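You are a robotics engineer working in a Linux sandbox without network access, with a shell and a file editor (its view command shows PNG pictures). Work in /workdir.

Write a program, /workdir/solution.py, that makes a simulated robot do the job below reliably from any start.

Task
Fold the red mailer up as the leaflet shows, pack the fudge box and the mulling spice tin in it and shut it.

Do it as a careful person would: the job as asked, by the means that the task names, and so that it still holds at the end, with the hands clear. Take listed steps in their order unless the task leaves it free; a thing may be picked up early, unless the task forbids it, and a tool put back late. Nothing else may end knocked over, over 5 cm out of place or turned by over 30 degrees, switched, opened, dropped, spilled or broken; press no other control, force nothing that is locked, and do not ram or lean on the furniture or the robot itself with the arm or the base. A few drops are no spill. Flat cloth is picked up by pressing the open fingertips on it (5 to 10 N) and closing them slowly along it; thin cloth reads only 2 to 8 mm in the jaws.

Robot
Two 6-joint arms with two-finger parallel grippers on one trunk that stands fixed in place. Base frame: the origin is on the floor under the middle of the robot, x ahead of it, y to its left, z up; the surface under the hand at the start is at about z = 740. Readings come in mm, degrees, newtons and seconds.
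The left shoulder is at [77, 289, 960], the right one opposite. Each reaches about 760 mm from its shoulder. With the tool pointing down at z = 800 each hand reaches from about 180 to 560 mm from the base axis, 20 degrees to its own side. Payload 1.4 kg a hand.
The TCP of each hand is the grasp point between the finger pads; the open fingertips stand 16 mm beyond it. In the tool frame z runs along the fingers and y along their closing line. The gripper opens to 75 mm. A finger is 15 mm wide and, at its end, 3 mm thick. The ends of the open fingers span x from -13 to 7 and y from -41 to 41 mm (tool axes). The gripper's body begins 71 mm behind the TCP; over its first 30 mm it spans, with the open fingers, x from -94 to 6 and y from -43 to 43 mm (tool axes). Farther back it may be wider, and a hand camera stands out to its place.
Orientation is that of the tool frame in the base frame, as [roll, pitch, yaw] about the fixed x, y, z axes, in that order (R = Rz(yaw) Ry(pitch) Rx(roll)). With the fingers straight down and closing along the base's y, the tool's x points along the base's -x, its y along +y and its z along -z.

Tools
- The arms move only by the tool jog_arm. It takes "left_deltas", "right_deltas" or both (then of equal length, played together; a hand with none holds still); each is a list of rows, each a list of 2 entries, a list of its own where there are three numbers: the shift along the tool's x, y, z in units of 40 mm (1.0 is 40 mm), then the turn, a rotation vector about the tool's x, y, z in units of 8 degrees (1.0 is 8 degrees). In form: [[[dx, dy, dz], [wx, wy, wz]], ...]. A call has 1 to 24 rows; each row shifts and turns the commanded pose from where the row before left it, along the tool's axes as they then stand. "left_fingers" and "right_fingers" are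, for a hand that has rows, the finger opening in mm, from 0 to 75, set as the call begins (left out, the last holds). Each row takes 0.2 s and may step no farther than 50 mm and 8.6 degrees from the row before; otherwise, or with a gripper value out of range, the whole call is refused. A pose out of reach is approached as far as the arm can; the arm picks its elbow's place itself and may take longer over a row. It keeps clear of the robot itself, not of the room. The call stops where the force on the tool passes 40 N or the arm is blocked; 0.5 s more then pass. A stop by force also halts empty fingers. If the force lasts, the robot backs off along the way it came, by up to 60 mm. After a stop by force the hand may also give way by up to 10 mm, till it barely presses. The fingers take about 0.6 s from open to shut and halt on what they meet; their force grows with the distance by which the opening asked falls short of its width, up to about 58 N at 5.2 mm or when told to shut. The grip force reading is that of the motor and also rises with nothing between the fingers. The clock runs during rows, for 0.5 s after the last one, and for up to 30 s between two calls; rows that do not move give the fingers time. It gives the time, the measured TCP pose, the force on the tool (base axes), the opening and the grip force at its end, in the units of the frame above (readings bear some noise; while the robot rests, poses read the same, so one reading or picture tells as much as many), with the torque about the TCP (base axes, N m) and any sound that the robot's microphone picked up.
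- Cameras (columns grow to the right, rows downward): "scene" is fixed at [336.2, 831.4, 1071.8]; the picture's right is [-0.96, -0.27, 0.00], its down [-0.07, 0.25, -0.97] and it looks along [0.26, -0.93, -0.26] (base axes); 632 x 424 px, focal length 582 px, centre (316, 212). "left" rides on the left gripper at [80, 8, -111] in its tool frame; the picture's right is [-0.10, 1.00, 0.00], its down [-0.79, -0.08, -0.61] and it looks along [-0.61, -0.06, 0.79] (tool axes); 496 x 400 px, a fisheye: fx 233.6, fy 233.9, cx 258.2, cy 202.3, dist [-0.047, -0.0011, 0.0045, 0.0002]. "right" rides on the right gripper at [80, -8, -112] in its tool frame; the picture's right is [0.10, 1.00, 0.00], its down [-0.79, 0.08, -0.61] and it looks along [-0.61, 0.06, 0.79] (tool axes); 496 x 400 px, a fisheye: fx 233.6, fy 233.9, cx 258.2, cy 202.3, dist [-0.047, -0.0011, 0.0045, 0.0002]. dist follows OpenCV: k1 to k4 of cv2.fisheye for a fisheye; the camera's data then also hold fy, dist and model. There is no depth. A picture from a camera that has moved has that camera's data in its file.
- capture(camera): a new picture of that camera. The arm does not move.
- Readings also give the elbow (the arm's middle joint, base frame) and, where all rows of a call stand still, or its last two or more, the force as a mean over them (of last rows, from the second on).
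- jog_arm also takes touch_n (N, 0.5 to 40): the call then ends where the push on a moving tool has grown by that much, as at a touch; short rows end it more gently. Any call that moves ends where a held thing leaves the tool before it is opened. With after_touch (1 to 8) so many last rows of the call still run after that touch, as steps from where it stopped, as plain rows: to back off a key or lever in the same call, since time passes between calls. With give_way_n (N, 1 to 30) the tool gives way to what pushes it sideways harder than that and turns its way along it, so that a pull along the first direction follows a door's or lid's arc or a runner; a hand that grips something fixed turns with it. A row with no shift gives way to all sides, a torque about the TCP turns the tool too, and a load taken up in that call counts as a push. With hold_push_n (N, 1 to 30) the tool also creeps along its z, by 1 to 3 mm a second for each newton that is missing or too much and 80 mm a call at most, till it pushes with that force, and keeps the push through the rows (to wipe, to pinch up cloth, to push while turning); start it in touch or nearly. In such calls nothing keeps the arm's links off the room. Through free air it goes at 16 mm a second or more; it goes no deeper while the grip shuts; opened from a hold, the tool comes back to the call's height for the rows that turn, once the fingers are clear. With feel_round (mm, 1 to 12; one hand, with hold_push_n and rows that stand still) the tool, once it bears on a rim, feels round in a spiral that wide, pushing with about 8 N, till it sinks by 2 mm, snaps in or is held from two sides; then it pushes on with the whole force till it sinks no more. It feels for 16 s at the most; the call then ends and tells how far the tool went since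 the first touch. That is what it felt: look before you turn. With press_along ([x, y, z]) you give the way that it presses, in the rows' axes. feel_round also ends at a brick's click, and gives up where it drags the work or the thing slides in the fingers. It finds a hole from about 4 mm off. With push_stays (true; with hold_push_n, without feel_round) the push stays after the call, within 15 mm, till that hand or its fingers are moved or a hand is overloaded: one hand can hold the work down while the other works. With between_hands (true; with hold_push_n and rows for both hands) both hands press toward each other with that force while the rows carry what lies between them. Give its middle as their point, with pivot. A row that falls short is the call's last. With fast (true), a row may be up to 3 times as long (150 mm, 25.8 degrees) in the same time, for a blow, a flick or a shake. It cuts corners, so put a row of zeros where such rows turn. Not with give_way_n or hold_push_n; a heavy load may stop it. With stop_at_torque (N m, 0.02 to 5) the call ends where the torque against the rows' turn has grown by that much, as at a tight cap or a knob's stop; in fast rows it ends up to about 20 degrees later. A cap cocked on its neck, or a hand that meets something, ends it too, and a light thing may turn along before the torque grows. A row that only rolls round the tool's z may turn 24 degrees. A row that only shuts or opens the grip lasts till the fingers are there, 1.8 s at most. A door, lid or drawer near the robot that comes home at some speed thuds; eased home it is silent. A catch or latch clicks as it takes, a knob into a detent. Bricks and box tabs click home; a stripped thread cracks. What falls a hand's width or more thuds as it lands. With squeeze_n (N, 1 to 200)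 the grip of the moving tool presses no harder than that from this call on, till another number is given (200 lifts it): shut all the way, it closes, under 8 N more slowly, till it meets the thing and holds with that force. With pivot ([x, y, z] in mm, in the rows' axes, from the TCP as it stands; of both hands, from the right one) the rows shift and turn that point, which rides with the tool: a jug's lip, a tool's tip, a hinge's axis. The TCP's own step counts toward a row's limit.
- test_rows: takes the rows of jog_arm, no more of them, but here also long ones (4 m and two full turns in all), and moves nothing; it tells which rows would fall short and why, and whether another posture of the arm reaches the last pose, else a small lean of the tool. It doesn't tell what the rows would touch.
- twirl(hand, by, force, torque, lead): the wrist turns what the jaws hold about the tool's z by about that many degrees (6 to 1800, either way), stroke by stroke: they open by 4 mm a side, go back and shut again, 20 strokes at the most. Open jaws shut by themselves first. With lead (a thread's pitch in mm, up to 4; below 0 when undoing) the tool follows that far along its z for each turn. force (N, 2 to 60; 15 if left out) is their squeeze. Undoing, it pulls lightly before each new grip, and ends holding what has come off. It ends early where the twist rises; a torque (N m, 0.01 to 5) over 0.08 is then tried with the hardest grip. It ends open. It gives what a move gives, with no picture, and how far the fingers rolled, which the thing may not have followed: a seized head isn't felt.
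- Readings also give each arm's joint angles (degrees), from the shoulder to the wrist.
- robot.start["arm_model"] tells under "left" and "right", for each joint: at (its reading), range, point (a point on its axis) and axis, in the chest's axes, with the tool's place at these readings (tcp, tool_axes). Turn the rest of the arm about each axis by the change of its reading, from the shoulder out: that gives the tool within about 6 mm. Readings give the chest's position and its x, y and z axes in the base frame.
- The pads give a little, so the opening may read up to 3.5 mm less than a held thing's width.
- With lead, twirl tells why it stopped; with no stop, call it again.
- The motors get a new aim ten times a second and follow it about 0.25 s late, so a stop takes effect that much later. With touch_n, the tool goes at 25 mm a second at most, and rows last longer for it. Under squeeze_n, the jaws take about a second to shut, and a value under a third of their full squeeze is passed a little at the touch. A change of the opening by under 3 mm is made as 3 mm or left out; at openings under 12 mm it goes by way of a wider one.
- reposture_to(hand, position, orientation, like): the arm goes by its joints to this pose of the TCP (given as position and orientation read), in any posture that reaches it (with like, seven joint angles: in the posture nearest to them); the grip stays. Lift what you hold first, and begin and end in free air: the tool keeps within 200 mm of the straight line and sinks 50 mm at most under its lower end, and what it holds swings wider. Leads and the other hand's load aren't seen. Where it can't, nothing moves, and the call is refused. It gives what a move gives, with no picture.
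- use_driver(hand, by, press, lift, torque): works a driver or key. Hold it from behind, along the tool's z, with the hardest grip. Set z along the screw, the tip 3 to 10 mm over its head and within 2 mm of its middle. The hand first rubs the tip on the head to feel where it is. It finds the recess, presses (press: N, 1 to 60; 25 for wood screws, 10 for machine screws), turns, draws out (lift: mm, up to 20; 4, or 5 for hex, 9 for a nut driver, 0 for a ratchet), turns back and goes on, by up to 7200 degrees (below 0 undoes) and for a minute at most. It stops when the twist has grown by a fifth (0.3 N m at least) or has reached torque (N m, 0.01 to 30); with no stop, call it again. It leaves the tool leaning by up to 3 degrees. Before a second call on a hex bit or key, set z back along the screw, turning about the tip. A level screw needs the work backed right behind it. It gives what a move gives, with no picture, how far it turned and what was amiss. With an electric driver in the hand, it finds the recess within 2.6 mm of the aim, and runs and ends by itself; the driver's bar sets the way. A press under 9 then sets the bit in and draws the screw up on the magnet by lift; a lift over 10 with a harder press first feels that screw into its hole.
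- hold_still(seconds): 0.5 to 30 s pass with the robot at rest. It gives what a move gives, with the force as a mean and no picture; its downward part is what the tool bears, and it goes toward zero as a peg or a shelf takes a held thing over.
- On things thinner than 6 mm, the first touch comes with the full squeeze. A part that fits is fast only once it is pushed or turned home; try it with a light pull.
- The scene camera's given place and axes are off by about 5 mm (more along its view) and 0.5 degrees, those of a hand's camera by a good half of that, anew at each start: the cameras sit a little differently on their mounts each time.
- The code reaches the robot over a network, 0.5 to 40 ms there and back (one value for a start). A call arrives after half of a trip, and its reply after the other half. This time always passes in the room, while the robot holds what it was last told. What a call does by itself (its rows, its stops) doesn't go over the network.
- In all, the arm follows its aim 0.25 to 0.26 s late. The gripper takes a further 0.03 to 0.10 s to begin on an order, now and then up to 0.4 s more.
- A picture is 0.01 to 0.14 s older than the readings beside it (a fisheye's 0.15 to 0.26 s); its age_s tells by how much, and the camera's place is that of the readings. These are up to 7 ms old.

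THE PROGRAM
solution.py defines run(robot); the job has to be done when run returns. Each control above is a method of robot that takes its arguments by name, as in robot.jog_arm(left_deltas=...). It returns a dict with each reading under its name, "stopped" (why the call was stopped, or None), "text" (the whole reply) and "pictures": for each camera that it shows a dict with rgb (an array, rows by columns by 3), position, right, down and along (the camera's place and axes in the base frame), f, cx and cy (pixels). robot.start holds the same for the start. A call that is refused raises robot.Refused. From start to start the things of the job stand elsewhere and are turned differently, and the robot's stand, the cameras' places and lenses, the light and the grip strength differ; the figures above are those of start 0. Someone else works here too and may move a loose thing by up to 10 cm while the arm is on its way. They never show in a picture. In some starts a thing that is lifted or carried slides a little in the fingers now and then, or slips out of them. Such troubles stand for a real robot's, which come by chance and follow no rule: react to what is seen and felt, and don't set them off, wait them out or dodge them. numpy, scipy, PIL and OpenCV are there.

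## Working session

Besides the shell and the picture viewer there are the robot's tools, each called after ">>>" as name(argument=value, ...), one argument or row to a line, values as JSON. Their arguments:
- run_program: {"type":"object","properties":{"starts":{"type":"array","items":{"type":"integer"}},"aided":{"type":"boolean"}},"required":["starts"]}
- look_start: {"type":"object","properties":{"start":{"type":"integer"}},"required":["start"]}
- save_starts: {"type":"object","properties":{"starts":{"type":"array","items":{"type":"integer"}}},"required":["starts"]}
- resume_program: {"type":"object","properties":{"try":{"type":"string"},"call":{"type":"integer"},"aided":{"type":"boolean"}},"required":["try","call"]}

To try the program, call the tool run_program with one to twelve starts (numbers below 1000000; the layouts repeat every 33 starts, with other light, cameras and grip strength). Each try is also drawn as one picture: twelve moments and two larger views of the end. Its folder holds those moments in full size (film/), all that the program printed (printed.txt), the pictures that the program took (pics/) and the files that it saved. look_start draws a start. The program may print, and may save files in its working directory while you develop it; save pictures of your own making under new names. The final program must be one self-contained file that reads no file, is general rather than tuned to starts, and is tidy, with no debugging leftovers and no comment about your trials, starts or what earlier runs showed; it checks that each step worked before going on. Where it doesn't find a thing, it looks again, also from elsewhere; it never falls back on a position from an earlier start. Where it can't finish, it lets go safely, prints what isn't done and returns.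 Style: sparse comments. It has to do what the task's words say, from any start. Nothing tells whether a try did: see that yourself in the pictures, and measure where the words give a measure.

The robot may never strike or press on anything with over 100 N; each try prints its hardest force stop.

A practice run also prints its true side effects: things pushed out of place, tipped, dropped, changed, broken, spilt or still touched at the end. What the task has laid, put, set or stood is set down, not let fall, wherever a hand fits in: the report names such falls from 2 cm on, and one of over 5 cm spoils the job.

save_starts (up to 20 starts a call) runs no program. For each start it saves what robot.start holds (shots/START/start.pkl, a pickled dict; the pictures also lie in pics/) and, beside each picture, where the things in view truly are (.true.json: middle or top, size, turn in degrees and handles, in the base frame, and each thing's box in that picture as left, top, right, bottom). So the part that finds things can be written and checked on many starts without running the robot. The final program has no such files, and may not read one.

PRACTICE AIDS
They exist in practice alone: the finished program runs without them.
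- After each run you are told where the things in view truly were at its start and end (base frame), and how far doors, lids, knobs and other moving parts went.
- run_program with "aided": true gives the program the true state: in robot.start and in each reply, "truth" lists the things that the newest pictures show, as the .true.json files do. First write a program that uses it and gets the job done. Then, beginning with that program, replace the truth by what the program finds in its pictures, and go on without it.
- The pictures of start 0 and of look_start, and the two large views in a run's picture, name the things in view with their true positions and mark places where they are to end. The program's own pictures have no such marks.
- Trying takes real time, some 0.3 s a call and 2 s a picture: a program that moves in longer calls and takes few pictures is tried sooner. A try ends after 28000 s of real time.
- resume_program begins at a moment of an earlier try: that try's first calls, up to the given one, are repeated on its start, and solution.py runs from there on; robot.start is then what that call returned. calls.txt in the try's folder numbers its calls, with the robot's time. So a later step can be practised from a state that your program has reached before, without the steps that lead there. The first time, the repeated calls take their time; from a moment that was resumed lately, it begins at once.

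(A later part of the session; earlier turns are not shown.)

```bash
cd /workdir; cat dev/sides.py dev/lid.py
```

```text
def wall_grasp(x,camera,leaning,angle,depth=36):
    M=frames({'front wall':angle})['front wall']@inv(frames({'front wall':90})['front wall'])
    return M@put([x,-56.5,1.5+depth],tilted(camera,leaning,0))
def take_wall(W,h,x,camera,leaning):
    H=W.hands; P=wall_grasp(x,camera,leaning,W.angles['front wall'])
    up=-frames(W.angles)['front wall'][:3,1]
    W.reach(h,pose(45*up)@P,36); W.go(h,P,step=15); H.settle(h); H.grip(h,0,wait=7,squeeze_n=30); show(H,'took',W.B,[h])
    W.held=(x,camera,leaning)
def carry(W,h,G,angle):
    H=W.hands; B=W.B; P=wall_grasp(*W.held,angle); by=wrap(yaw_of(G)-yaw_of(B))
    H.move(**{h:[planar(*(B[:2,3]+(G-B)[:2,3]*t),yaw_of(B)+by*t)@P for t in np.linspace(0,1,9)]},step=25,spin=6); H.settle(h); W.B=G; show(H,'carried',G,[h])
def drop_wall(W,h):
    H=W.hands; W.go(h,inv(W.B)@H.arm[h].goal); H.grip(h,40,squeeze_n=200); W.go(h,[raised(W.at(h),z) for z in (40,70)])
def mirrored(s,p,o,point=TIP):
    return put([s*p[0],p[1],p[2]],tilted(o[0] if s>0 else 180-o[0],s*o[1],o[2]),point)
EAR_WAY={'front':(35,[(-12,(-88,-25,16)),(40,(-88,-25,15)),(85,(-88,-29,18)),(125,(-94,-38,16)),(157,(-96,-35,2))]),
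         'back':(18,[(-14,(-86,-63,3)),(40,(-114,-47,4)),(85,(-135,-31,18)),(125,(-145,-15,25)),(157,(-135,5,38))])}
def fold_ear(W,side,which,peak=157):
    H=W.hands; s=OUT[side]; name=f'{side} {which} ear'; r,keys=EAR_WAY[which]; y=(56.5+r)*(1 if which=='back' else -1)
    def at(t,force=True):
        o=[np.interp(t,[k[0] for k in keys],[k[1][i] for k in keys]) for i in range(3)]
        M=frames({**W.angles,name:t})[name]; P=mirrored(s,(0,0,0),o); P=put(apply(M,(s*130,y,-4)),P[:3,:3])
        return P,M[:3,2]*crease_moment(55,t,W.angles.get(name,0))/40
    t0=W.angles.get(name,0)-12
    P=at(t0)[0]; W.reach(side,P@pose([0,0,-55]),0); W.go(side,P); show(H,'ready',W.B)
    for t in (15,40,65,85,105,125,142,peak):
        P,f=at(t); W.go(side,P,force=f,step=12); show(H,'e%d'%t,W.B,[side])
    H.insist(side,W.B[:3,:3]@unit(f),most=6); show(H,'insist',W.B); snap(H,'scene',which)
    P=at(peak-8)[0]; W.go(side,[P,raised(P,25),raised(P,60)],step=15); show(H,'done',W.B)
def fold_side(W,side):
    H=W.hands; s=OUT[side]; o=OTHER[side]; G=W.at(o)
    edge=pose([-s*93.3,0,0]); tip=lambda a:edge@pose(R=rot('y',-s*a))@inv(edge)@G
    W.reach(side,mirrored(s,(255,-14,25),(-90,-60,9)),0)
    W.go(o,[tip(a) for a in (3,5,7)],force=-4*UP,step=8,spin=3); show(H,'tilted',W.B)
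    W.go(side,[mirrored(s,(235,-14,12),(-90,-60,9)),mirrored(s,(203,-14,12),(-90,-60,9))],step=20)
    W.go(o,[tip(a) for a in (5,3,0)],force=-4*UP,step=8,spin=3); W.go(o,G,force=-9*UP); show(H,"under",W.B); sync(W); snap(H,'scene','under')
    for (a,b,c),r,y,w,ori,F in (((15,3,3),42,-14,0,(-90,-62,9),.7),((30,8,8),42,-14,0,(-90,-65,10),1),((48,17,16),42,-14,0,(-90,-60,13),1.3),((65,28,26),42,-12,0,(-90,-50,21),1.6),((78,37,34),40,-6,25,(-90,-40,29),2),((88,45,42),38,2,52,(-90,-32,36),2.5)):
        M=frames({side+' outer wall':a,side+' wall top':b,side+' inner wall':c})[side+' inner wall']
        pt=(0,s*(w/2+1.5*(w>0)),16); P=put(apply(M,(s*(163.1+r),y,-2)),mirrored(s,(0,0,0),ori)[:3,:3],pt)
        W.go(side,P,force=F*M[:3,2],point=pt,opening=w,step=12,wait=2); show(H,'s%d'%a,W.B,[side],pt)
    for y,z,w,tx,F in ((8,38,50,-22,2),(12,28,46,-12,2.5),(14,19,40,-4,2),(14,11,36,0,4)):
        pt=(0,-s*w/2,16); P=mirrored(s,(95,y,z),(-90,tx,42),pt); W.go(side,P,force=-F*UP,point=pt,opening=w,step=6,wait=3); show(H,'z%d'%z,W.B,[side],pt)
    checkpoint(H,'palm',B=W.B)
    for w,F in ((22,4),(7,4),(7,16),(13,16),(22,16)):
        pt=(0,-s*max(w,9.5)/2,16); P=mirrored(s,(95,17,11),(-90,0,42),pt); W.go(side,P,force=-F*UP,point=pt,opening=w,wait=4); show(H,'w%d'%w,W.B,[side],pt)
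    W.go(side,W.at(side),force=0*UP); W.go(side,W.at(side)@pose([0,0,-75])); show(H,'away',W.B)
def take_side(W,h):
    H=W.hands; P=mirrored(OUT[h],(90,0,30),(-90,0,35))
    W.reach(h,P@pose([0,0,-60]),34); W.go(h,P,step=15); H.settle(h); H.grip(h,0,wait=7,squeeze_n=30); W.go(h,P,force=-6*UP); show(H,'took',W.B,[h])
def right_back_wall(W,side):
    H=W.hands; s=OUT[side]; o=(-86,-63,3); at=lambda x,t,off:mirrored(s,on_panel('back wall',t,(x,56.5+26,-off))[0],o)
    t=W.angles['back wall']
    W.reach(side,at(150,t-14,14),0); W.go(side,at(80,t-14,14)); W.go(side,at(80,94,5),force=[0,-4,0],step=8); show(H,'upright',W.B,[side])
    W.go(side,[at(80,70,14),at(160,70,14)]); show(H,'off',W.B,[side])
def take_ears(W,side):
    H=W.hands; s=OUT[side]; at=lambda y,z:mirrored(s,(90,y,z),(-90,0,38))
    W.reach(side,at(0,75),30)
    for y0,z0 in ((24,32),(11,30)):
        W.go(side,at(y0,z0),step=15); H.settle(side); H.grip(side,0,wait=8,squeeze_n=7); show(H,'nipped',W.B,[side])
        W.go(side,at(10,15),force=-8*UP,step=4); show(H,'down',W.B,[side])
        if y0>20: W.go(side,W.at(side),force=0*UP,opening=24,squeeze_n=200); show(H,'let',W.B,[side])
    H.grip(side,0,wait=6,squeeze_n=45); show(H,'clamped',W.B,[side])


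def pack(W,h,name,z,width,squeeze):
    H=W.hands; t=H.robot.truth[name]; s=OUT[h]
    az=t['yaw']+180*round((180-t['yaw'])/180)
    P=put([*t['centre'][:2],745],facing(az))
    W.travel(h,raised(P,60),75); H.move(**{h:P},step=15); H.settle(h); H.grip(h,0,wait=9,squeeze_n=squeeze); say('grip',H.arm[h].width,H.arm[h].grip)
    Q=put([0,3,z+8],tilted(90-90*s,0,9))
    H.move(**{h:raised(P,95)})
    W.go(h,[pose([s*150,-30,90])@Q,pose([0,-10,95-z])@Q,raised(Q,25)],step=30); H.settle(h); show(H,'above',W.B,[h]); snap(H,h,'above')
    W.go(h,raised(Q,-1),step=6); show(H,'down',W.B,[h]); say(H.robot.truth[name])
    H.grip(h,width+6,squeeze_n=200); W.go(h,[raised(Q,30),pose([0,-15,110])@Q]); say(H.robot.truth[name]); W.rest(h)
def face_grasp(M,spot,psi,s,flip):
    u=np.array([s*np.sin(np.radians(psi)),np.cos(np.radians(psi)),0]); z=-u; x=flip*np.array([-s*u[1],s*u[0],0])
    return M@put([*spot,1.5],np.column_stack([x,np.cross(z,x),z]))
def fold_tuck(W,peak=115,back=-35):
    H=W.hands; h='right'; l0=W.angles['lid']
    at=lambda l,t:face_grasp(frames({**W.angles,'lid':l,'tuck flap':t})['tuck flap'],(42,229+20),42,1,-1)
    P=at(l0,0); W.reach(h,P@pose([0,0,-55]),40); W.go(h,P,step=20); H.settle(h); H.grip(h,0,wait=6,squeeze_n=30); show(H,'tuck',W.B)
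    for t in (20,45,70,95,peak):
        l=l0+(back-l0)*t/peak; F=(crease_moment(154,t)+crease_moment(164,-l))/110
        W.go(h,at(l,t),force=-F*frames({**W.angles,'lid':l})['lid'][:3,2]); show(H,'t%d'%t,W.B,[h])
    snap(H,'scene','tuck')
    P=at(-12,62); W.go(h,P); show(H,'back',W.B,[h]); H.grip(h,30,squeeze_n=200); W.go(h,P@pose([0,0,-70])); show(H,'off',W.B,[h])
def fold_wing(W,side):
    H=W.hands; s=OUT[side]; name=side+' lid wing'; L=frames(W.angles)['lid']; n=L[:3,2]
    R=mirrored(s,(0,0,0),(183,-70,-2))[:3,:3]; way=np.sign(R[:,1]@n)
    def at(x,d,w):
        pt=(0,way*w/2,16); return put(apply(L,(s*x,180,1.5+d)),R,pt),pt
    P=at(120,-20,0)[0]
    W.reach(side,P@pose([0,0,-40]),0); W.go(side,P); show(H,'behind',W.B,[side])
    for t,x,d,w in ((15,120,8,12),(35,115,24,29),(55,106,34,39),(75,95,40,45),(95,80,41,46),(115,65,38,43),(135,54,30,35),(150,48,22,26),(165,45,13,15)):
        P,pt=at(x,d,w); f=frames({**W.angles,name:t})[name][:3,2]*crease_moment(99,t)/38
        if t>100: f=f-n*(f@n)*min(1,(t-95)/30)
        W.go(side,P,force=f,point=pt,opening=w,step=10,wait=3); show(H,'w%d'%t,W.B,[side],pt)
        if t in (55,115,165): snap(H,side,'w%d'%t)
    H.grip(side,0,squeeze_n=25); show(H,'pinch',W.B,[side]); snap(H,'scene','wing')
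    for x,d,w in ((52,32,40),(70,50,58),(98,54,62)):
        W.go(side,at(x,d,w)[0],opening=w,step=15,wait=2,squeeze_n=200)
    W.go(side,at(x,d,w)[0]@pose([0,0,-50])); show(H,'done',W.B,[side])
def take_tuck(W,h):
    H=W.hands; s=OUT[h]
    at=lambda l,t:face_grasp(frames({**W.angles,'lid':l,'tuck flap':t})['tuck flap'],(s*42,229+22),42,s,-1)
    P=at(W.angles['lid'],W.angles['tuck flap']); W.reach(h,P@pose([0,0,-60]),36); W.go(h,P,step=20); H.grip(h,0,wait=6,squeeze_n=30)
    W.go(h,at(0,W.angles['tuck flap']),force=-7*UP); show(H,'has tuck',W.B,[h])
def drop_tuck(W,h):
    H=W.hands; P=inv(W.B)@H.arm[h].goal; W.go(h,P); H.grip(h,30,squeeze_n=200); W.go(h,P@pose([0,0,-70])); show(H,'off',W.B,[h])
def shut(W,r=33):
    H=W.hands; l0,t0=W.angles['lid'],W.angles['tuck flap']
    S=put((0,61,42),tilted(180,0,-55)); W.reach('left',pose([0,25,10])@S,0); W.go('left',S,step=10)
    def at(l,t,tl,off=0):
        F=frames({**W.angles,'lid':l,'tuck flap':t}); M=F['tuck flap']; p=apply(M,(0,229+r,-2-off))
        arms=[p-apply(F['lid'],(0,119.4,1.5)),p-apply(M,(0,229,1.5))]
        f=np.linalg.solve([[-a[2],a[1]] for a in arms],[crease_moment(164,l-l0),4.7*(t-t0)])
        return put(p,tilted(180,0,tl)),np.r_[0,f]
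    W.reach('right',at(l0,t0,20,20)[0],0); W.go('right',at(l0,t0,20,0)[0],step=8); show(H,'touch',W.B)
    extra={h:np.zeros(3) for h in HANDS}
    for k in ((l0+8,t0+8,22),(l0+17,t0+17,25),(22,78,28),(32,88,30),(41,98,34),(49,106,38),(55,111,41),(59,112,43),(63,112,44),(67,111,46),(71,108,47)):
        P,f=at(*k); f=W.B[:3,:3]@f*.6
        H.move(left=W.B@S,right=W.B@P,force={'right':(f+extra['right'],TIP),'left':(extra['left'],TIP)},step=10,wait=0); show(H,'c%d'%k[0],W.B)
        for h in HANDS:
            a=H.arm[h]; J=np.array([torques(h,a.q,d) for d in np.eye(3)]); m=a.miss()
            if norm(m)>1.5: extra[h]+=.7*np.linalg.solve(1000*(J/STIFFNESS)@J.T,m)
    snap(H,'scene','in'); checkpoint(H,'in',B=W.B)
    H.move(left=W.B@S,right=W.B@pose([0,-10,3])@P,step=5); show(H,'eased',W.B)
    W.go('right',[pose([0,-25,6])@P,pose([0,-35,60])@P]); show(H,'left',W.B); snap(H,'right','left'); sync(W)
    top=lambda l,off=0:put(apply(frames({**W.angles,'lid':l})['lid'],(0,212,-2-off)),tilted(180,0,20))
    l=W.angles['lid']; W.reach('right',top(l,20),0)
    for l,F in ((l,0),(78,3),(85,5),(90,8),(90,14)):
        W.go('right',top(l),force=-F*UP,step=6); show(H,'p%d'%l,W.B,['right'])
    W.go('right',top(90,50)); W.go('left',pose([0,40,25])@S); show(H,'done',W.B); snap(H,'right','done'); snap(H,'scene','done')
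def compliance(a,point=TIP):
    J=np.array([torques(a.h,a.q,d,point) for d in np.eye(3)]); return 1000*(J/STIFFNESS)@J.T
def straddle(A,l,t,r,d,off=0):
    F=frames({**A,'lid':l,'tuck flap':t}); p1=apply(F['tuck flap'],(0,229+r,0)); p2=apply(F['lid'],(0,229-d,-off))
    v=p2-p1; return put((p1+p2)/2,tilted(180,0,np.degrees(np.arctan2(v[2],v[1])))),norm(v),F
def shut(W):
    H=W.hands; l0,t0=W.angles['lid'],W.angles['tuck flap']
    S=put((0,58,35),tilted(180,0,-55)); W.reach('left',pose([0,25,10])@S,0); W.go('left',S,step=10); show(H,'stop',W.B)
    r=33
    def first(l,t,tl,w,off=0):
        M=frames({**W.angles,'lid':l,'tuck flap':t})['tuck flap']; R=tilted(180,max(0,tl-10),tl)
        return put(apply(M,(0,229+r,-off)),R,(0,-np.sign(R[1,1])*w/2,16)),w
    keys=[(l0,t0,*first(l0,t0,20,60)),(10,66,*first(10,66,16,60)),(22,76,*first(22,76,10,60)),(32,84,*first(32,84,4,56))]
    for l,t,d,off in ((40,94,36,3),(45,104,36,0),(50,112,36,0),(55,115,36,0),(59,115,36,0),(63,114,36,0),(67,112,36,0)):
        keys.append((l,t,*straddle(W.angles,l,t,r,d,off)[:2]))
    W.reach('right',first(l0,t0,20,60,20)[0],60)
    extra={h:np.zeros(3) for h in HANDS}
    for l,t,P,w in keys:
        F=frames({**W.angles,'lid':l,'tuck flap':t}); fn=4.5*(t-t0)/r
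        f2=max(0,(crease_moment(164,l-l0)*.8-fn*(r+109.6*np.cos(np.radians(t))))/74) if l>35 else 0
        f=W.B[:3,:3]@(fn*F['tuck flap'][:3,2]+f2*F['lid'][:3,2])*.8
        back=-W.B[:3,1]*max(0,f@W.B[:3,1]-1.5)
        for k in range(3 if l>42 else 1):
            H.move(left=W.B@S,right=W.B@P,force={'right':(f+extra['right'],TIP),'left':(back+extra['left'],TIP)},fingers={'right':w},step=10,wait=1); show(H,'c%d/%d'%(l,t),W.B)
            for h in HANDS:
                a=H.arm[h]; m=a.miss()
                if norm(m)>1.5: extra[h]+=.9*np.linalg.solve(compliance(a),m)
            if norm(m)<2.5: break
        if l in (45,55,63): snap(H,'right','c%d'%l); snap(H,'scene','c%d'%l)
    checkpoint(H,'in',B=W.B)
    R=tilted(180,0,3)
    def top(l,w,off=0): return put(apply(frames({**W.angles,'lid':l})['lid'],(0,229-34,-off)),R,(0,np.sign(R[1,1])*w/2,16))
    H.move(left=W.B@S,right=W.B@top(70,60),force={'right':(-2*UP,TIP)},fingers={'right':60},step=5); show(H,'eased',W.B)
    for l,w,F in ((76,64,3),(84,64,4),(90,64,6),(90,64,12)):
        W.go('right',top(l,w),force=-F*UP,point=(0,np.sign(R[1,1])*w/2,16),opening=w,step=6,wait=2); show(H,'p%d'%l,W.B,['right'])
    W.go('right',top(90,64,50)); W.go('left',pose([0,40,25])@S); show(H,'done',W.B); snap(H,'right','done'); snap(H,'scene','done')
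```

```bash
cd /workdir; cat dev/old_dv.py; echo ------; cat dev/dv.py | head -20; echo -----; cat dev/draw.py dev/mk.sh dev/lg.sh dev/l2.sh dev/v.py
```

```text
# ================================================================ DEV
import os, pickle, glob, time, traceback
np.set_printoptions(precision=1, suppress=True, linewidth=220)
_lf = None
def say(*a):
    global _lf
    if _lf is None: _lf = open('log.txt', 'w')
    print(*a, file=_lf, flush=True)
class Spy:
    def __init__(s, robot):
        s.r = robot; s.start = robot.start; s.Refused = robot.Refused; s.n = 0; s.truth = {}; s.pics = []; s.note(robot.start); s.tag=None
    def note(s, r):
        for t in r.get('truth', []) or []: s.truth[t['name'].replace('red mailer ', '')] = dict(t, n=s.n)
    def __getattr__(s, k):
        def f(**kw):
            r = getattr(s.r, k)(**kw); s.n += 1; s.note(r)
            extra = [l[:200] for l in r['text'].split('\n') if l and not l.startswith(('time', 'left_', 'right_', 'chest', 'stops so far')) and 'joints allow' not in l]
            if extra and k not in ('capture','test_rows'): say('   !', s.n, extra)
            return r
        return f
SHORT = {'front wall':'F','back wall':'B','left front ear':'lfe','right front ear':'rfe','left back ear':'lbe','right back ear':'rbe','left outer wall':'lo','right outer wall':'ro','left wall top':'lt','right wall top':'rt','left inner wall':'li','right inner wall':'ri','lid':'L','left lid wing':'lw','right lid wing':'rw','tuck flap':'T'}
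def angles_text(spy):
    return ' '.join(f"{SHORT.get(n,n)}={t['now']:.1f}{'' if t['n']==spy.n else '?'}" for n, t in sorted(spy.truth.items()) if abs(t.get('now', 0)) > .6)
PIV={'front wall':(0,-56.5),'back wall':(0,56.5),'lid':(0,119.4),'tuck flap':(0,229)}
for _h,_s in OUT.items(): PIV.update({_h+' outer wall':(93.3*_s,0),_h+' wall top':(156.3*_s,0),_h+' inner wall':(163.1*_s,0),_h+' front ear':(90*_s,-88.8),_h+' back ear':(90*_s,88.8),_h+' lid wing':(82.2*_s,172.7)})
def true_angles(spy): return {n:t['now'] for n,t in spy.truth.items() if n in PANELS}
def true_box(spy):
    m = spy.truth['red mailer']; F=frames(true_angles(spy)); a=[[0,0]]; b=[m['centre'][:2]]
    for n,t in spy.truth.items():
        if n in PIV and t['n']==m['n']: a.append(apply(F[n],[*PIV[n],1.5])[:2]); b.append(t['pivot'][:2])
    a=np.array(a); b=np.array(b)
    o=least_squares(lambda v:np.r_[(a@rot('z',v[2])[:2,:2].T+v[:2]-b).ravel(),v[2]-m['yaw']],[*m['centre'][:2],m['yaw']],loss='soft_l1')
    return planar(*o.x)
def show(H, tag, B, hs=HANDS, point=TIP):
    spy = H.robot; o = f'[{spy.n}] {tag:8s}'; I = inv(B)
    for h in hs:
        a = H.arm[h]; o += f" {h[0]}:{apply(I @ a.now(), point)} e{apply(I @ a.now(), point) - apply(I @ a.goal, point)} f{I[:3,:3]@a.push[0]} w{a.width:.1f} g{a.grip:.0f}"
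    m = spy.truth.get('red mailer')
    say(o, '|', angles_text(spy), '|', *((gap(B,true_box(spy))[[0,1,5]], m['centre'][2]-741, m['tilt']) if m else ()))
def snap(H, cam, tag):
    p = H.picture(cam); cv2.imwrite(f'{tag}_{cam}.png', p['rgb'][:, :, ::-1]); return p
def checkpoint(H, name, **extra):
    spy = H.robot; H.robot = None; r = H.reply; H.reply = {k: v for k, v in r.items() if k != 'pictures'}
    pickle.dump(dict(H=H.__dict__ | dict(arm={h: a.__dict__ for h, a in H.arm.items()}), n=spy.n, truth=spy.truth, extra=extra), open(f'cp_{name}.pkl', 'wb')); H.robot = spy
    say('CHECKPOINT', name, os.path.basename(os.getcwd()), spy.n)
def restore(robot, run, name):
    d = pickle.load(open(f'/workdir/runs/{run}/cp_{name}.pkl', 'rb')); spy = Spy(robot); spy.n = d['n']; spy.truth = d['truth'] | spy.truth
    H = Hands.__new__(Hands); H.__dict__.update(d['H']); H.robot = spy
    for h in HANDS:
        a = Arm.__new__(Arm); a.push=(np.zeros(3),TIP); a.__dict__.update(H.arm[h]); H.arm[h] = a
    return H, d['extra']
------


# ================================================================ DEV
import os, pickle, glob, time, traceback
np.set_printoptions(precision=1, suppress=True, linewidth=220)
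_lf = None
def say(*a):
    global _lf
    if _lf is None: _lf = open('log.txt', 'w')
    print(*a, file=_lf, flush=True)
class Spy:
    def __init__(s, robot):
        s.r = robot; s.start = robot.start; s.Refused = robot.Refused; s.n = 0; s.truth = {}; s.pics = []; s.note(robot.start); s.tag=None
    def note(s, r):
        for t in r.get('truth', []) or []: s.truth[t['name'].replace('red mailer ', '')] = dict(t, n=s.n)
    def __getattr__(s, k):
        def f(**kw):
            r = getattr(s.r, k)(**kw); s.n += 1; s.note(r)
            extra = [l[:200] for l in r['text'].split('\n') if l and not l.startswith(('time', 'left_', 'right_', 'chest', 'stops so far')) and 'joints allow' not in l]
            if extra and k not in ('capture','test_rows'): say('   !', s.n, extra)
-----
def overlay(v,e,k=1.6):
    im=(255*(v.pic['rgb'][:,:,::-1]/255.)**.75).astype(np.uint8); im=cv2.resize(im,None,fx=k,fy=k,interpolation=cv2.INTER_CUBIC)
    for c in cv2.findContours(v.free.copy(),cv2.RETR_LIST,cv2.CHAIN_APPROX_NONE)[0]: cv2.polylines(im,[((c+.5)*k).astype(np.int32)],True,(255,120,0),1)
    for u,f,d,c in zip(e['u'],e['found'],e['denied'],e['cut']):
        cv2.circle(im,tuple(np.round(((u+.5)*k-.5)*8).astype(int).tolist()),10,((255,255,0) if c else (0,255,0)) if f else (255,0,255) if d else (128,128,128),-1,cv2.LINE_AA,3)
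    return im
def tile(ims,cols,fn='/workdir/dev/a.png'):
    ims=list(ims)
    while len(ims)%cols: ims.append(0*ims[0])
    cv2.imwrite(fn,np.vstack([np.hstack(ims[i:i+cols]) for i in range(0,len(ims),cols)]))
#!/bin/bash
cd /workdir; cat src/*.py dev/dv.py "$@" > solution.py
#!/bin/bash
# compact log: lg.sh [run] [tail n]
cd /workdir; d=$(ls -d runs/${1:-}* | tail -1); echo $d; tail -${2:-200} $d/log.txt | sed -E 's/ +/ /g; s/\[ /[/g; s/\. /.0 /g; s/ f\[0.0 0.0 0.\]//g; s/ (l|r)(i|o|t|w)=-?[01]\.[0-9]\??//g; s/ L=-?[01]\.[0-9]\??//' ; tail -15 $d/printed.txt
#!/bin/bash
/workdir/dev/lg.sh "$@" | sed -E 's/ (lbe|lfe|rbe|rfe|li|lo|lt|ri|ro|rt|B|F)=[-0-9.?]+//g' | cut -c1-230
import sys,glob,os
sys.path.insert(0,'/workdir/dev')
from mont import mont
from PIL import Image
# usage: v.py run tag1 tag2 ... [crop=l,t,r,b] [cols=n] [w=px]
a=sys.argv[1:]; o=dict(x.split('=') for x in a if '=' in x); a=[x for x in a if '=' not in x]
runs=sorted(glob.glob('/workdir/runs/*'))
d=runs[-1] if a[0]=='-' else [r for r in runs if os.path.basename(r).startswith(a[0])][-1]
fs=[]
for t in a[1:]: fs+=sorted(glob.glob(f'{d}/{t}_*.png') or glob.glob(f'{d}/{t}.png') or glob.glob(f'{d}/{t}'),key=os.path.getmtime)
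ims=[]
for f in fs:
    im=Image.open(f).convert('RGB')
    if 'crop' in o and im.size[0]>600: im=im.crop(tuple(map(int,o['crop'].split(','))))
    if 'hcrop' in o and im.size[0]==496: im=im.crop(tuple(map(int,o['hcrop'].split(','))))
    ims.append(im.point(lambda v:int(255*(v/255)**.75)))
w=int(o.get('w',520)); cols=min(int(o.get('cols',3)),len(ims))
mont(ims,'/workdir/dev/a.png',cols,(w,int(w*ims[0].size[1]/ims[0].size[0])),[os.path.basename(f)[:-4] for f in fs])
```

```bash
cd /workdir; ls runs | tail -5; ls runs/063_start2 runs/063_start2/film | head -60; cat dev/e31.py; cat dev/e8.py | head -40; cat dev/t21.py
```

```text
059_start2
060_start2
061_start2
062_start2
063_start2
runs/063_start2:
c45_right.png
c45_scene.png
c55_right.png
c55_scene.png
c63_right.png
c63_scene.png
calls.txt
cp_in.pkl
done_right.png
done_scene.png
film
film.png
log.txt
pics
printed.txt
solution.py

runs/063_start2/film:
00_734s.png
01_734s.png
02_755s.png
03_755s.png
04_758s.png
05_758s.png
06_765s.png
07_765s.png
08_778s.png
09_778s.png
10_783s.png
11_783s.png
def run(robot):
    H,x=restore(robot,'058_start2','wings'); spy=H.robot; W=Folder(H,true_box(spy)); sync(W)
    shut(W); W.rest('left'); W.rest('right')
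def sync(W):
    W.B=true_box(W.hands.robot); W.angles=true_angles(W.hands.robot)
def fold_back(W,peak=162):
    H=W.hands
    W.hold('right',(0,-30),tilted(180,4,33),0,16)
    def at(t,r,tilt):
        p,n=on_panel('back wall',t,(0,56.5+r,-3)); return put(p,tilted(180,8,-tilt)),n*crease_moment(180,t,W.angles['back wall'])/r
    t0=W.angles['back wall']
    P=at(t0,200,80)[0]; P=raised(P,-14); P[2,3]=max(P[2,3],42)
    W.reach('left',pose([0,70,0])@P,0); W.go('left',P); show(H,'under',W.B)
    for k in [(max(t0,34),185,80),(43,130,80),(54,70,72),(72,52,62),(90,50,55),(110,50,47),(127,50,40)]:
        P,f=at(*k); W.go('left',P,force=f,step=20); show(H,'b%d'%k[0],W.B)
    P=inv(W.B)@H.arm['right'].goal
    W.go('right',[raised(P,4),P@pose([0,0,-70]),pose([0,-90,-10])@P@pose([0,0,-110])]); show(H,'left',W.B)
    for k in [(145,50,35),(peak,50,30)]:
        P,f=at(*k); W.go('left',P,force=f,step=10); show(H,'b%d'%k[0],W.B)
    H.insist('left',W.B[:3,:3]@unit(f)); show(H,'insist',W.B); snap(H,'scene','back')
    W.go('left',[at(t,50,tl)[0] for t,tl in ((140,35),(115,45),(90,55),(70,62))],step=15); W.go('left',pose([0,50,20])@W.at('left')); show(H,'done',W.B)
def run(robot):
    H,x=restore(robot,'029_start2','left'); spy=H.robot; W=Folder(H,true_box(spy))
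    G=planar(385,-165,5)
    for k in range(3):
        say('state',gap(W.B,G))
        if norm(gap(W.B,G)[:2])<12 and abs(gap(W.B,G)[5])<3: break
        W.drag(G); sync(W)
    W.rest('left')
    for k in range(4):
        W.pinch_up('right',(-30,-49),(0,-1),6,50); sync(W); show(H,'away',W.B,['right'])
        if spy.truth['front wall']['now']>22: break
    for k in range(4):
        W.pinch_up('right',(104,45),(0,1),-12,50,20,12); sync(W); show(H,'away',W.B,['right'])
        if spy.truth['back wall']['now']>14: break
    checkpoint(H,'lips',B=W.B)
    fold_back(W)
    checkpoint(H,'back',B=W.B)
import glob,pickle,json,sys,time
for f in sorted(glob.glob('/workdir/src/[a-d]_*.py')): exec(open(f).read())
exec(open('/workdir/dev/draw.py').read())
np.set_printoptions(precision=0, suppress=True, linewidth=220)
class R:
    def __init__(s,st): s.start=st
    def capture(s,camera): return s.start
def report_look(T,v,fit,tag,before=None):
    global o
    o+=f" {tag}:{fit['edges']['found'].sum()}/{fit['edges']['denied'].sum()}/{fit['surprise']:.0f}"
for s in map(int,sys.argv[1:]):
    st=pickle.load(open(f'shots/{s}/start.pkl','rb')); H=Hands(R(st)); K=Tracker(H)
    T={t['name']:t for f in glob.glob(f'shots/{s}/pics/*.true.json') for t in json.load(open(f))['things']}; m=T['red mailer']; Bt=planar(*m['centre'][:2],m['yaw'])
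    o=f'{s:2d}'; t0=time.time(); vs=[]
    for h in HANDS: K.look(h); vs.append(K.view)
    o+=f' {gap(Bt,K.B)[[0,1,5]]} {time.time()-t0:.1f}s'
    for n in ITEMS:
        o+=' |'
        for v in vs:
            it=find_item(v,n); t=T.get(n)
            if it and t:
                g=gap(K.B@inv(Bt)@planar(*t['centre'][:2],t['yaw']),it['pose']); o+=f" {np.array([g[0],g[1],wrap(g[5],180)])}e{it['error']:.1f}{'' if it['whole'] else 'p'}{'' if it['size'][2]==18 else 'SIDE'}"
            else: o+=' -'
    print(o)
```

```bash
cd /workdir; for n in e7 e9 e10 e11 e12 e19 e20 e21 e22 e23 e24 e25 e26 e27 e28 e29 e30; do echo "== $n"; cut -c1-330 dev/$n.py | tail -12; done
```

```text
== e7
def run(robot):
    H,x=restore(robot,'025_start2','parked'); spy=H.robot; W=Folder(H,true_box(spy))
    G=planar(385,-90,0)
    for k,(press,step) in enumerate(((8,15),(8,5),(14,15),(4,15))):
        say('state',gap(W.B,G))
        if norm(gap(W.B,G)[:2])<10 and abs(gap(W.B,G)[5])<3: break
        W.drag(G,press,step); W.B=true_box(spy)
    say('state',gap(W.B,G))
    checkpoint(H,'left',B=W.B)
== e9
def run(robot):
    H,x=restore(robot,'030_start2','back'); spy=H.robot; W=Folder(H,true_box(spy)); sync(W)
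    fold_front(W); sync(W)
    checkpoint(H,'walls',B=W.B)
== e10
def run(robot):
    H,x=restore(robot,'031_start2','walls'); spy=H.robot; W=Folder(H,true_box(spy)); sync(W)
    W.rest('left')
    take_wall(W,'right',20,180,0); carry(W,'right',planar(420,-20,-50),80); drop_wall(W,'right'); sync(W); W.rest('right')
    take_wall(W,'left',-40,180,35); carry(W,'left',planar(430,0,-90),85); W.go('left',inv(W.B)@H.arm['left'].goal,force=-6*UP); sync(W)
    checkpoint(H,'away',B=W.B)
    fold_ear(W,'right','back'); sync(W)
    fold_ear(W,'right','front'); sync(W)
    checkpoint(H,'rears',B=W.B)
== e11
def run(robot):
    H,x=restore(robot,'032_start2','rears'); spy=H.robot; W=Folder(H,true_box(spy)); sync(W)
    W.rest('right')
    F=lambda:round(spy.truth['front wall']['now'],1); Bk=lambda:round(spy.truth['back wall']['now'],1)
    for t in (84,92,72,62,72,82,92,50,92):
        a=F(); W.go('left',wall_grasp(-40,180,35,a)); H.grip('left',0,wait=5,squeeze_n=30)
        W.go('left',[wall_grasp(-40,180,35,u) for u in np.linspace(a,t,4)],force=-8*UP,step=5,spin=4); p=F()
        W.go('left',wall_grasp(-40,180,35,t)); H.grip('left',50,squeeze_n=200); r=F(); spy.hold_still(seconds=3); say(t,'held',p,'rest',r,F(),Bk()); sync(W)
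== e12
def run(robot):
    H,x=restore(robot,'032_start2','rears'); spy=H.robot; W=Folder(H,true_box(spy)); sync(W); W.held=(-40,180,35)
    H.grip('left',0,squeeze_n=50)
    right_back_wall(W,'right'); sync(W)
    fold_side(W,'right'); sync(W)
    checkpoint(H,'rside',B=W.B)
== e19
def run(robot):
    H,x=restore(robot,'031_start2','walls'); spy=H.robot; W=Folder(H,true_box(spy)); sync(W)
    R=tilted(180,0,10); t0=W.angles['front wall']
    W.reach('right',put([25,-100,70],R),0)
    tb=W.angles['back wall']; p,n=on_panel('back wall',tb,(10,56.5+7,-4)); S=put(p,tilted(180,3,-50))
    W.reach('left',pose([0,25,10])@S,0); W.go('left',S,step=10)
    W.go('right',put([25,-80,50],R))
    for t,p in ((90,(-61,45)),(120,(-36,44)),(135,(-25,38))):
        n=on_panel('front wall',t,(0,0,0))[1]; W.go('right',put([25,*p],R),force=n*crease_moment(180,t,t0)/50,step=12); show(H,'f%d'%t,W.B)
    for t,F in ((142,8),(146,12),(149,16),(152,20),(155,25),(158,30),(160,35)):
        p,n=on_panel('front wall',t,(25,-56.5-52,-2)); W.go('right',put(p,R),force=F*unit(n+[0,0,-.6]),step=8,wait=3); show(H,'F%d'%F,W.B,['right'])
    W.go('right',[put([25,*p],R) for p in ((-30,42),(-62,52),(-90,60),(-100,90))],step=15); show(H,'off',W.B)
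== e20
    o=(-86,-63,3); at=lambda x,t,off:mirrored(s,on_panel('back wall',t,(x,56.5+40,-off))[0],o)
    W.reach(side,at(150,70,14),0); W.go(side,at(75,75,10))
    for F in (2,4,6):
        W.go(side,at(75,88,5),force=[0,-F,0],step=8); show(H,'up%d'%F,W.B)
        if H.robot.truth['back wall']['now']>88: break
    W.go(side,[at(75,70,14),at(160,70,14)]); show(H,'off',W.B,[side]); sync(W)
    P=mirrored(1,(89,0,68),(-90,-5,15))
    W.go(side,[mirrored(s,(185,70,40),o),mirrored(s,(175,-20,50),o),mirrored(s,(130,-10,95),(-90,-10,15)),raised(P,15)]); W.go(side,P)
    for F in (4,8,12,18,24,30):
        W.go(side,P,force=-F*UP,wait=3); show(H,'down%d'%F,W.B,[side])
    W.go(side,raised(P,30)); show(H,'off',W.B)
    checkpoint(H,'pressed',B=W.B)
== e21
def run(robot):
    H,x=restore(robot,'039_start2','forked'); spy=H.robot; W=Folder(H,true_box(spy)); sync(W); side='right'; s=1
    P=mirrored(s,(89,10,28),(-90,0,40))
    W.go(side,P,step=8,wait=2); show(H,'lean',W.B)
    H.grip(side,8.5,wait=6,squeeze_n=200); show(H,'pinch',W.B,[side])
    P=mirrored(s,(89,22,24),(-90,0,50))
    W.go(side,P,step=8,wait=2); show(H,'lean',W.B,[side])
    P=mirrored(s,(89,22,16),(-90,0,50))
    for F in (4,8,12,16,20,25):
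        W.go(side,P,force=-F*UP,wait=3); show(H,'down%d'%F,W.B,[side])
    W.go(side,W.at(side),force=0*UP); H.grip(side,30,squeeze_n=200); show(H,'open',W.B)
== e22
def run(robot):
    H,x=restore(robot,'045_start2','pressed'); spy=H.robot; W=Folder(H,true_box(spy)); sync(W); side='right'; s=1
    W.go(side,[mirrored(s,(90,-10,100),(-90,0,30)),mirrored(s,(90,10,80),(-90,0,47))],opening=34)
    for z in (40,30,26,22,18,14,10,6):
        W.go(side,mirrored(s,(90,26,z),(-90,0,47)),step=10); show(H,'z%d'%z,W.B,[side])
    snap(H,'right','palm')
    W.go(side,mirrored(s,(90,26,50),(-90,0,47)),step=10)
    for w in (11,10.5,10,9.5,9):
        H.grip(side,20); H.grip(side,w,wait=6,squeeze_n=200); show(H,'w%.1f'%w,W.B,[side])
== e23
def run(robot):
    H,x=restore(robot,'039_start2','upright'); spy=H.robot; W=Folder(H,true_box(spy)); sync(W); W.held=(-40,180,35)
    fold_side(W,'right'); sync(W)
    checkpoint(H,'rside',B=W.B)
== e24
def run(robot):
    H,x=restore(robot,'048_start2','rside'); spy=H.robot; W=Folder(H,true_box(spy)); sync(W); W.held=(-40,180,35); side='right'; s=1
    W.go('left',W.at('left'),force=-5*UP)
    P=mirrored(s,(90,14,12),(-90,0,42))
    W.go(side,[P@pose([0,0,-40]),P],step=12,opening=24)
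    for F in (6,10,14,18,22,26,30):
        W.go(side,P,force=-F*UP,wait=2); show(H,'F%d'%F,W.B,[side]); say(H.arm[side].force)
    W.go(side,W.at(side),force=0*UP); W.go(side,W.at(side)@pose([0,0,-75])); show(H,'away',W.B)
    checkpoint(H,'rside',B=W.B)
== e25
def run(robot):
    H,x=restore(robot,'049_start2','rside'); spy=H.robot; W=Folder(H,true_box(spy)); sync(W); W.held=(-40,180,35)
    drop_wall(W,'left'); sync(W); W.rest('left')
    take_side(W,'right'); sync(W)
    fold_ear(W,'left','back',150); sync(W)
    fold_ear(W,'left','front',145); sync(W)
    checkpoint(H,'ears',B=W.B)
    fold_side(W,'left'); sync(W)
    checkpoint(H,'lside',B=W.B)
== e26
def run(robot):
    H,x=restore(robot,'050_start2','lside'); spy=H.robot; W=Folder(H,true_box(spy)); sync(W)
    W.go('left',raised(W.at('left'),60)); W.rest('left')
    drop_wall(W,'right'); W.rest('right'); sync(W)
    checkpoint(H,'tray',B=W.B)
    for i,p in enumerate(((600,150,930),(640,110,860))):
        P=put(p,lean(-15,75)); say(inverse('left',P)); W.travel('left',P,75); snap(H,'left','leaf%d'%i)
== e27
def run(robot):
    H,x=restore(robot,'051_start2','tray'); spy=H.robot; W=Folder(H,true_box(spy)); sync(W)
    pack(W,'left','fudge box',3,42,10); sync(W); pack(W,'right','mulling spice tin',21,48,22); sync(W)
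    checkpoint(H,'packed',B=W.B)
    take_wall(W,'left',-40,180,42); carry(W,'left',planar(400,0,-90),90); W.go('left',W.at('left'),force=-5*UP); sync(W)
    checkpoint(H,'held',B=W.B)
    fold_tuck(W); sync(W); checkpoint(H,'tuck',B=W.B)
    fold_wing(W,'right')
== e28
def run(robot):
    H,x=restore(robot,'053_start2','tuck'); spy=H.robot; W=Folder(H,true_box(spy)); sync(W)
    H.restart('right',True); drop_wall(W,'left'); H.restart('left',True); W.rest('left'); sync(W)
    take_tuck(W,'right'); sync(W); checkpoint(H,'rtuck',B=W.B)
    fold_wing(W,'left'); sync(W); checkpoint(H,'lwing',B=W.B)
== e29
                if all(ok(h,qs[h]+(q-qs[h])*t) for t in (1,.5,.25,.75)): break
            else: q=qs[h]
            new[h]=q
        n=int(max(np.abs(new[h]-qs[h]).max() for h in HANDS)/6)+1
        aims={h:[forward(h,qs[h]+(new[h]-qs[h])*t) for t in np.arange(1,n+1)/n] for h in HANDS}
        q0={h:H.arm[h].q.copy() for h in HANDS}
        good=H.send(aims,1,{},{})
        q1={h:H.arm[h].q.copy() for h in HANDS}
        if i%4==0: H.take(spy.hold_still(seconds=2))
        for h in HANDS:
            D.append((h,good,qs[h],new[h],q0[h],q1[h],H.arm[h].q.copy(),H.reply[h+'_joint angles'],H.reply[h+'_wrist_force'],H.reply[h+'_torque'])); qs[h]=inverse(h,H.arm[h].aim)[0]
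    pickle.dump(D,open('servo.pkl','wb'))
== e30
def run(robot):
    H,x=restore(robot,'057_start2','lwing'); spy=H.robot; W=Folder(H,true_box(spy)); sync(W)
    drop_tuck(W,'right'); W.rest('right'); sync(W); take_tuck(W,'left'); sync(W)
    fold_wing(W,'right'); sync(W); drop_tuck(W,'left'); W.rest('left'); sync(W)
    take_wall(W,'right',40,0,-42); carry(W,'right',planar(400,-40,-55),90); drop_wall(W,'right'); sync(W)
    take_wall(W,'right',20,180,0); carry(W,'right',planar(400,-40,-20),90); drop_wall(W,'right'); sync(W)
    checkpoint(H,'wings',B=W.B)
    shut(W); W.rest('left'); W.rest('right')
```

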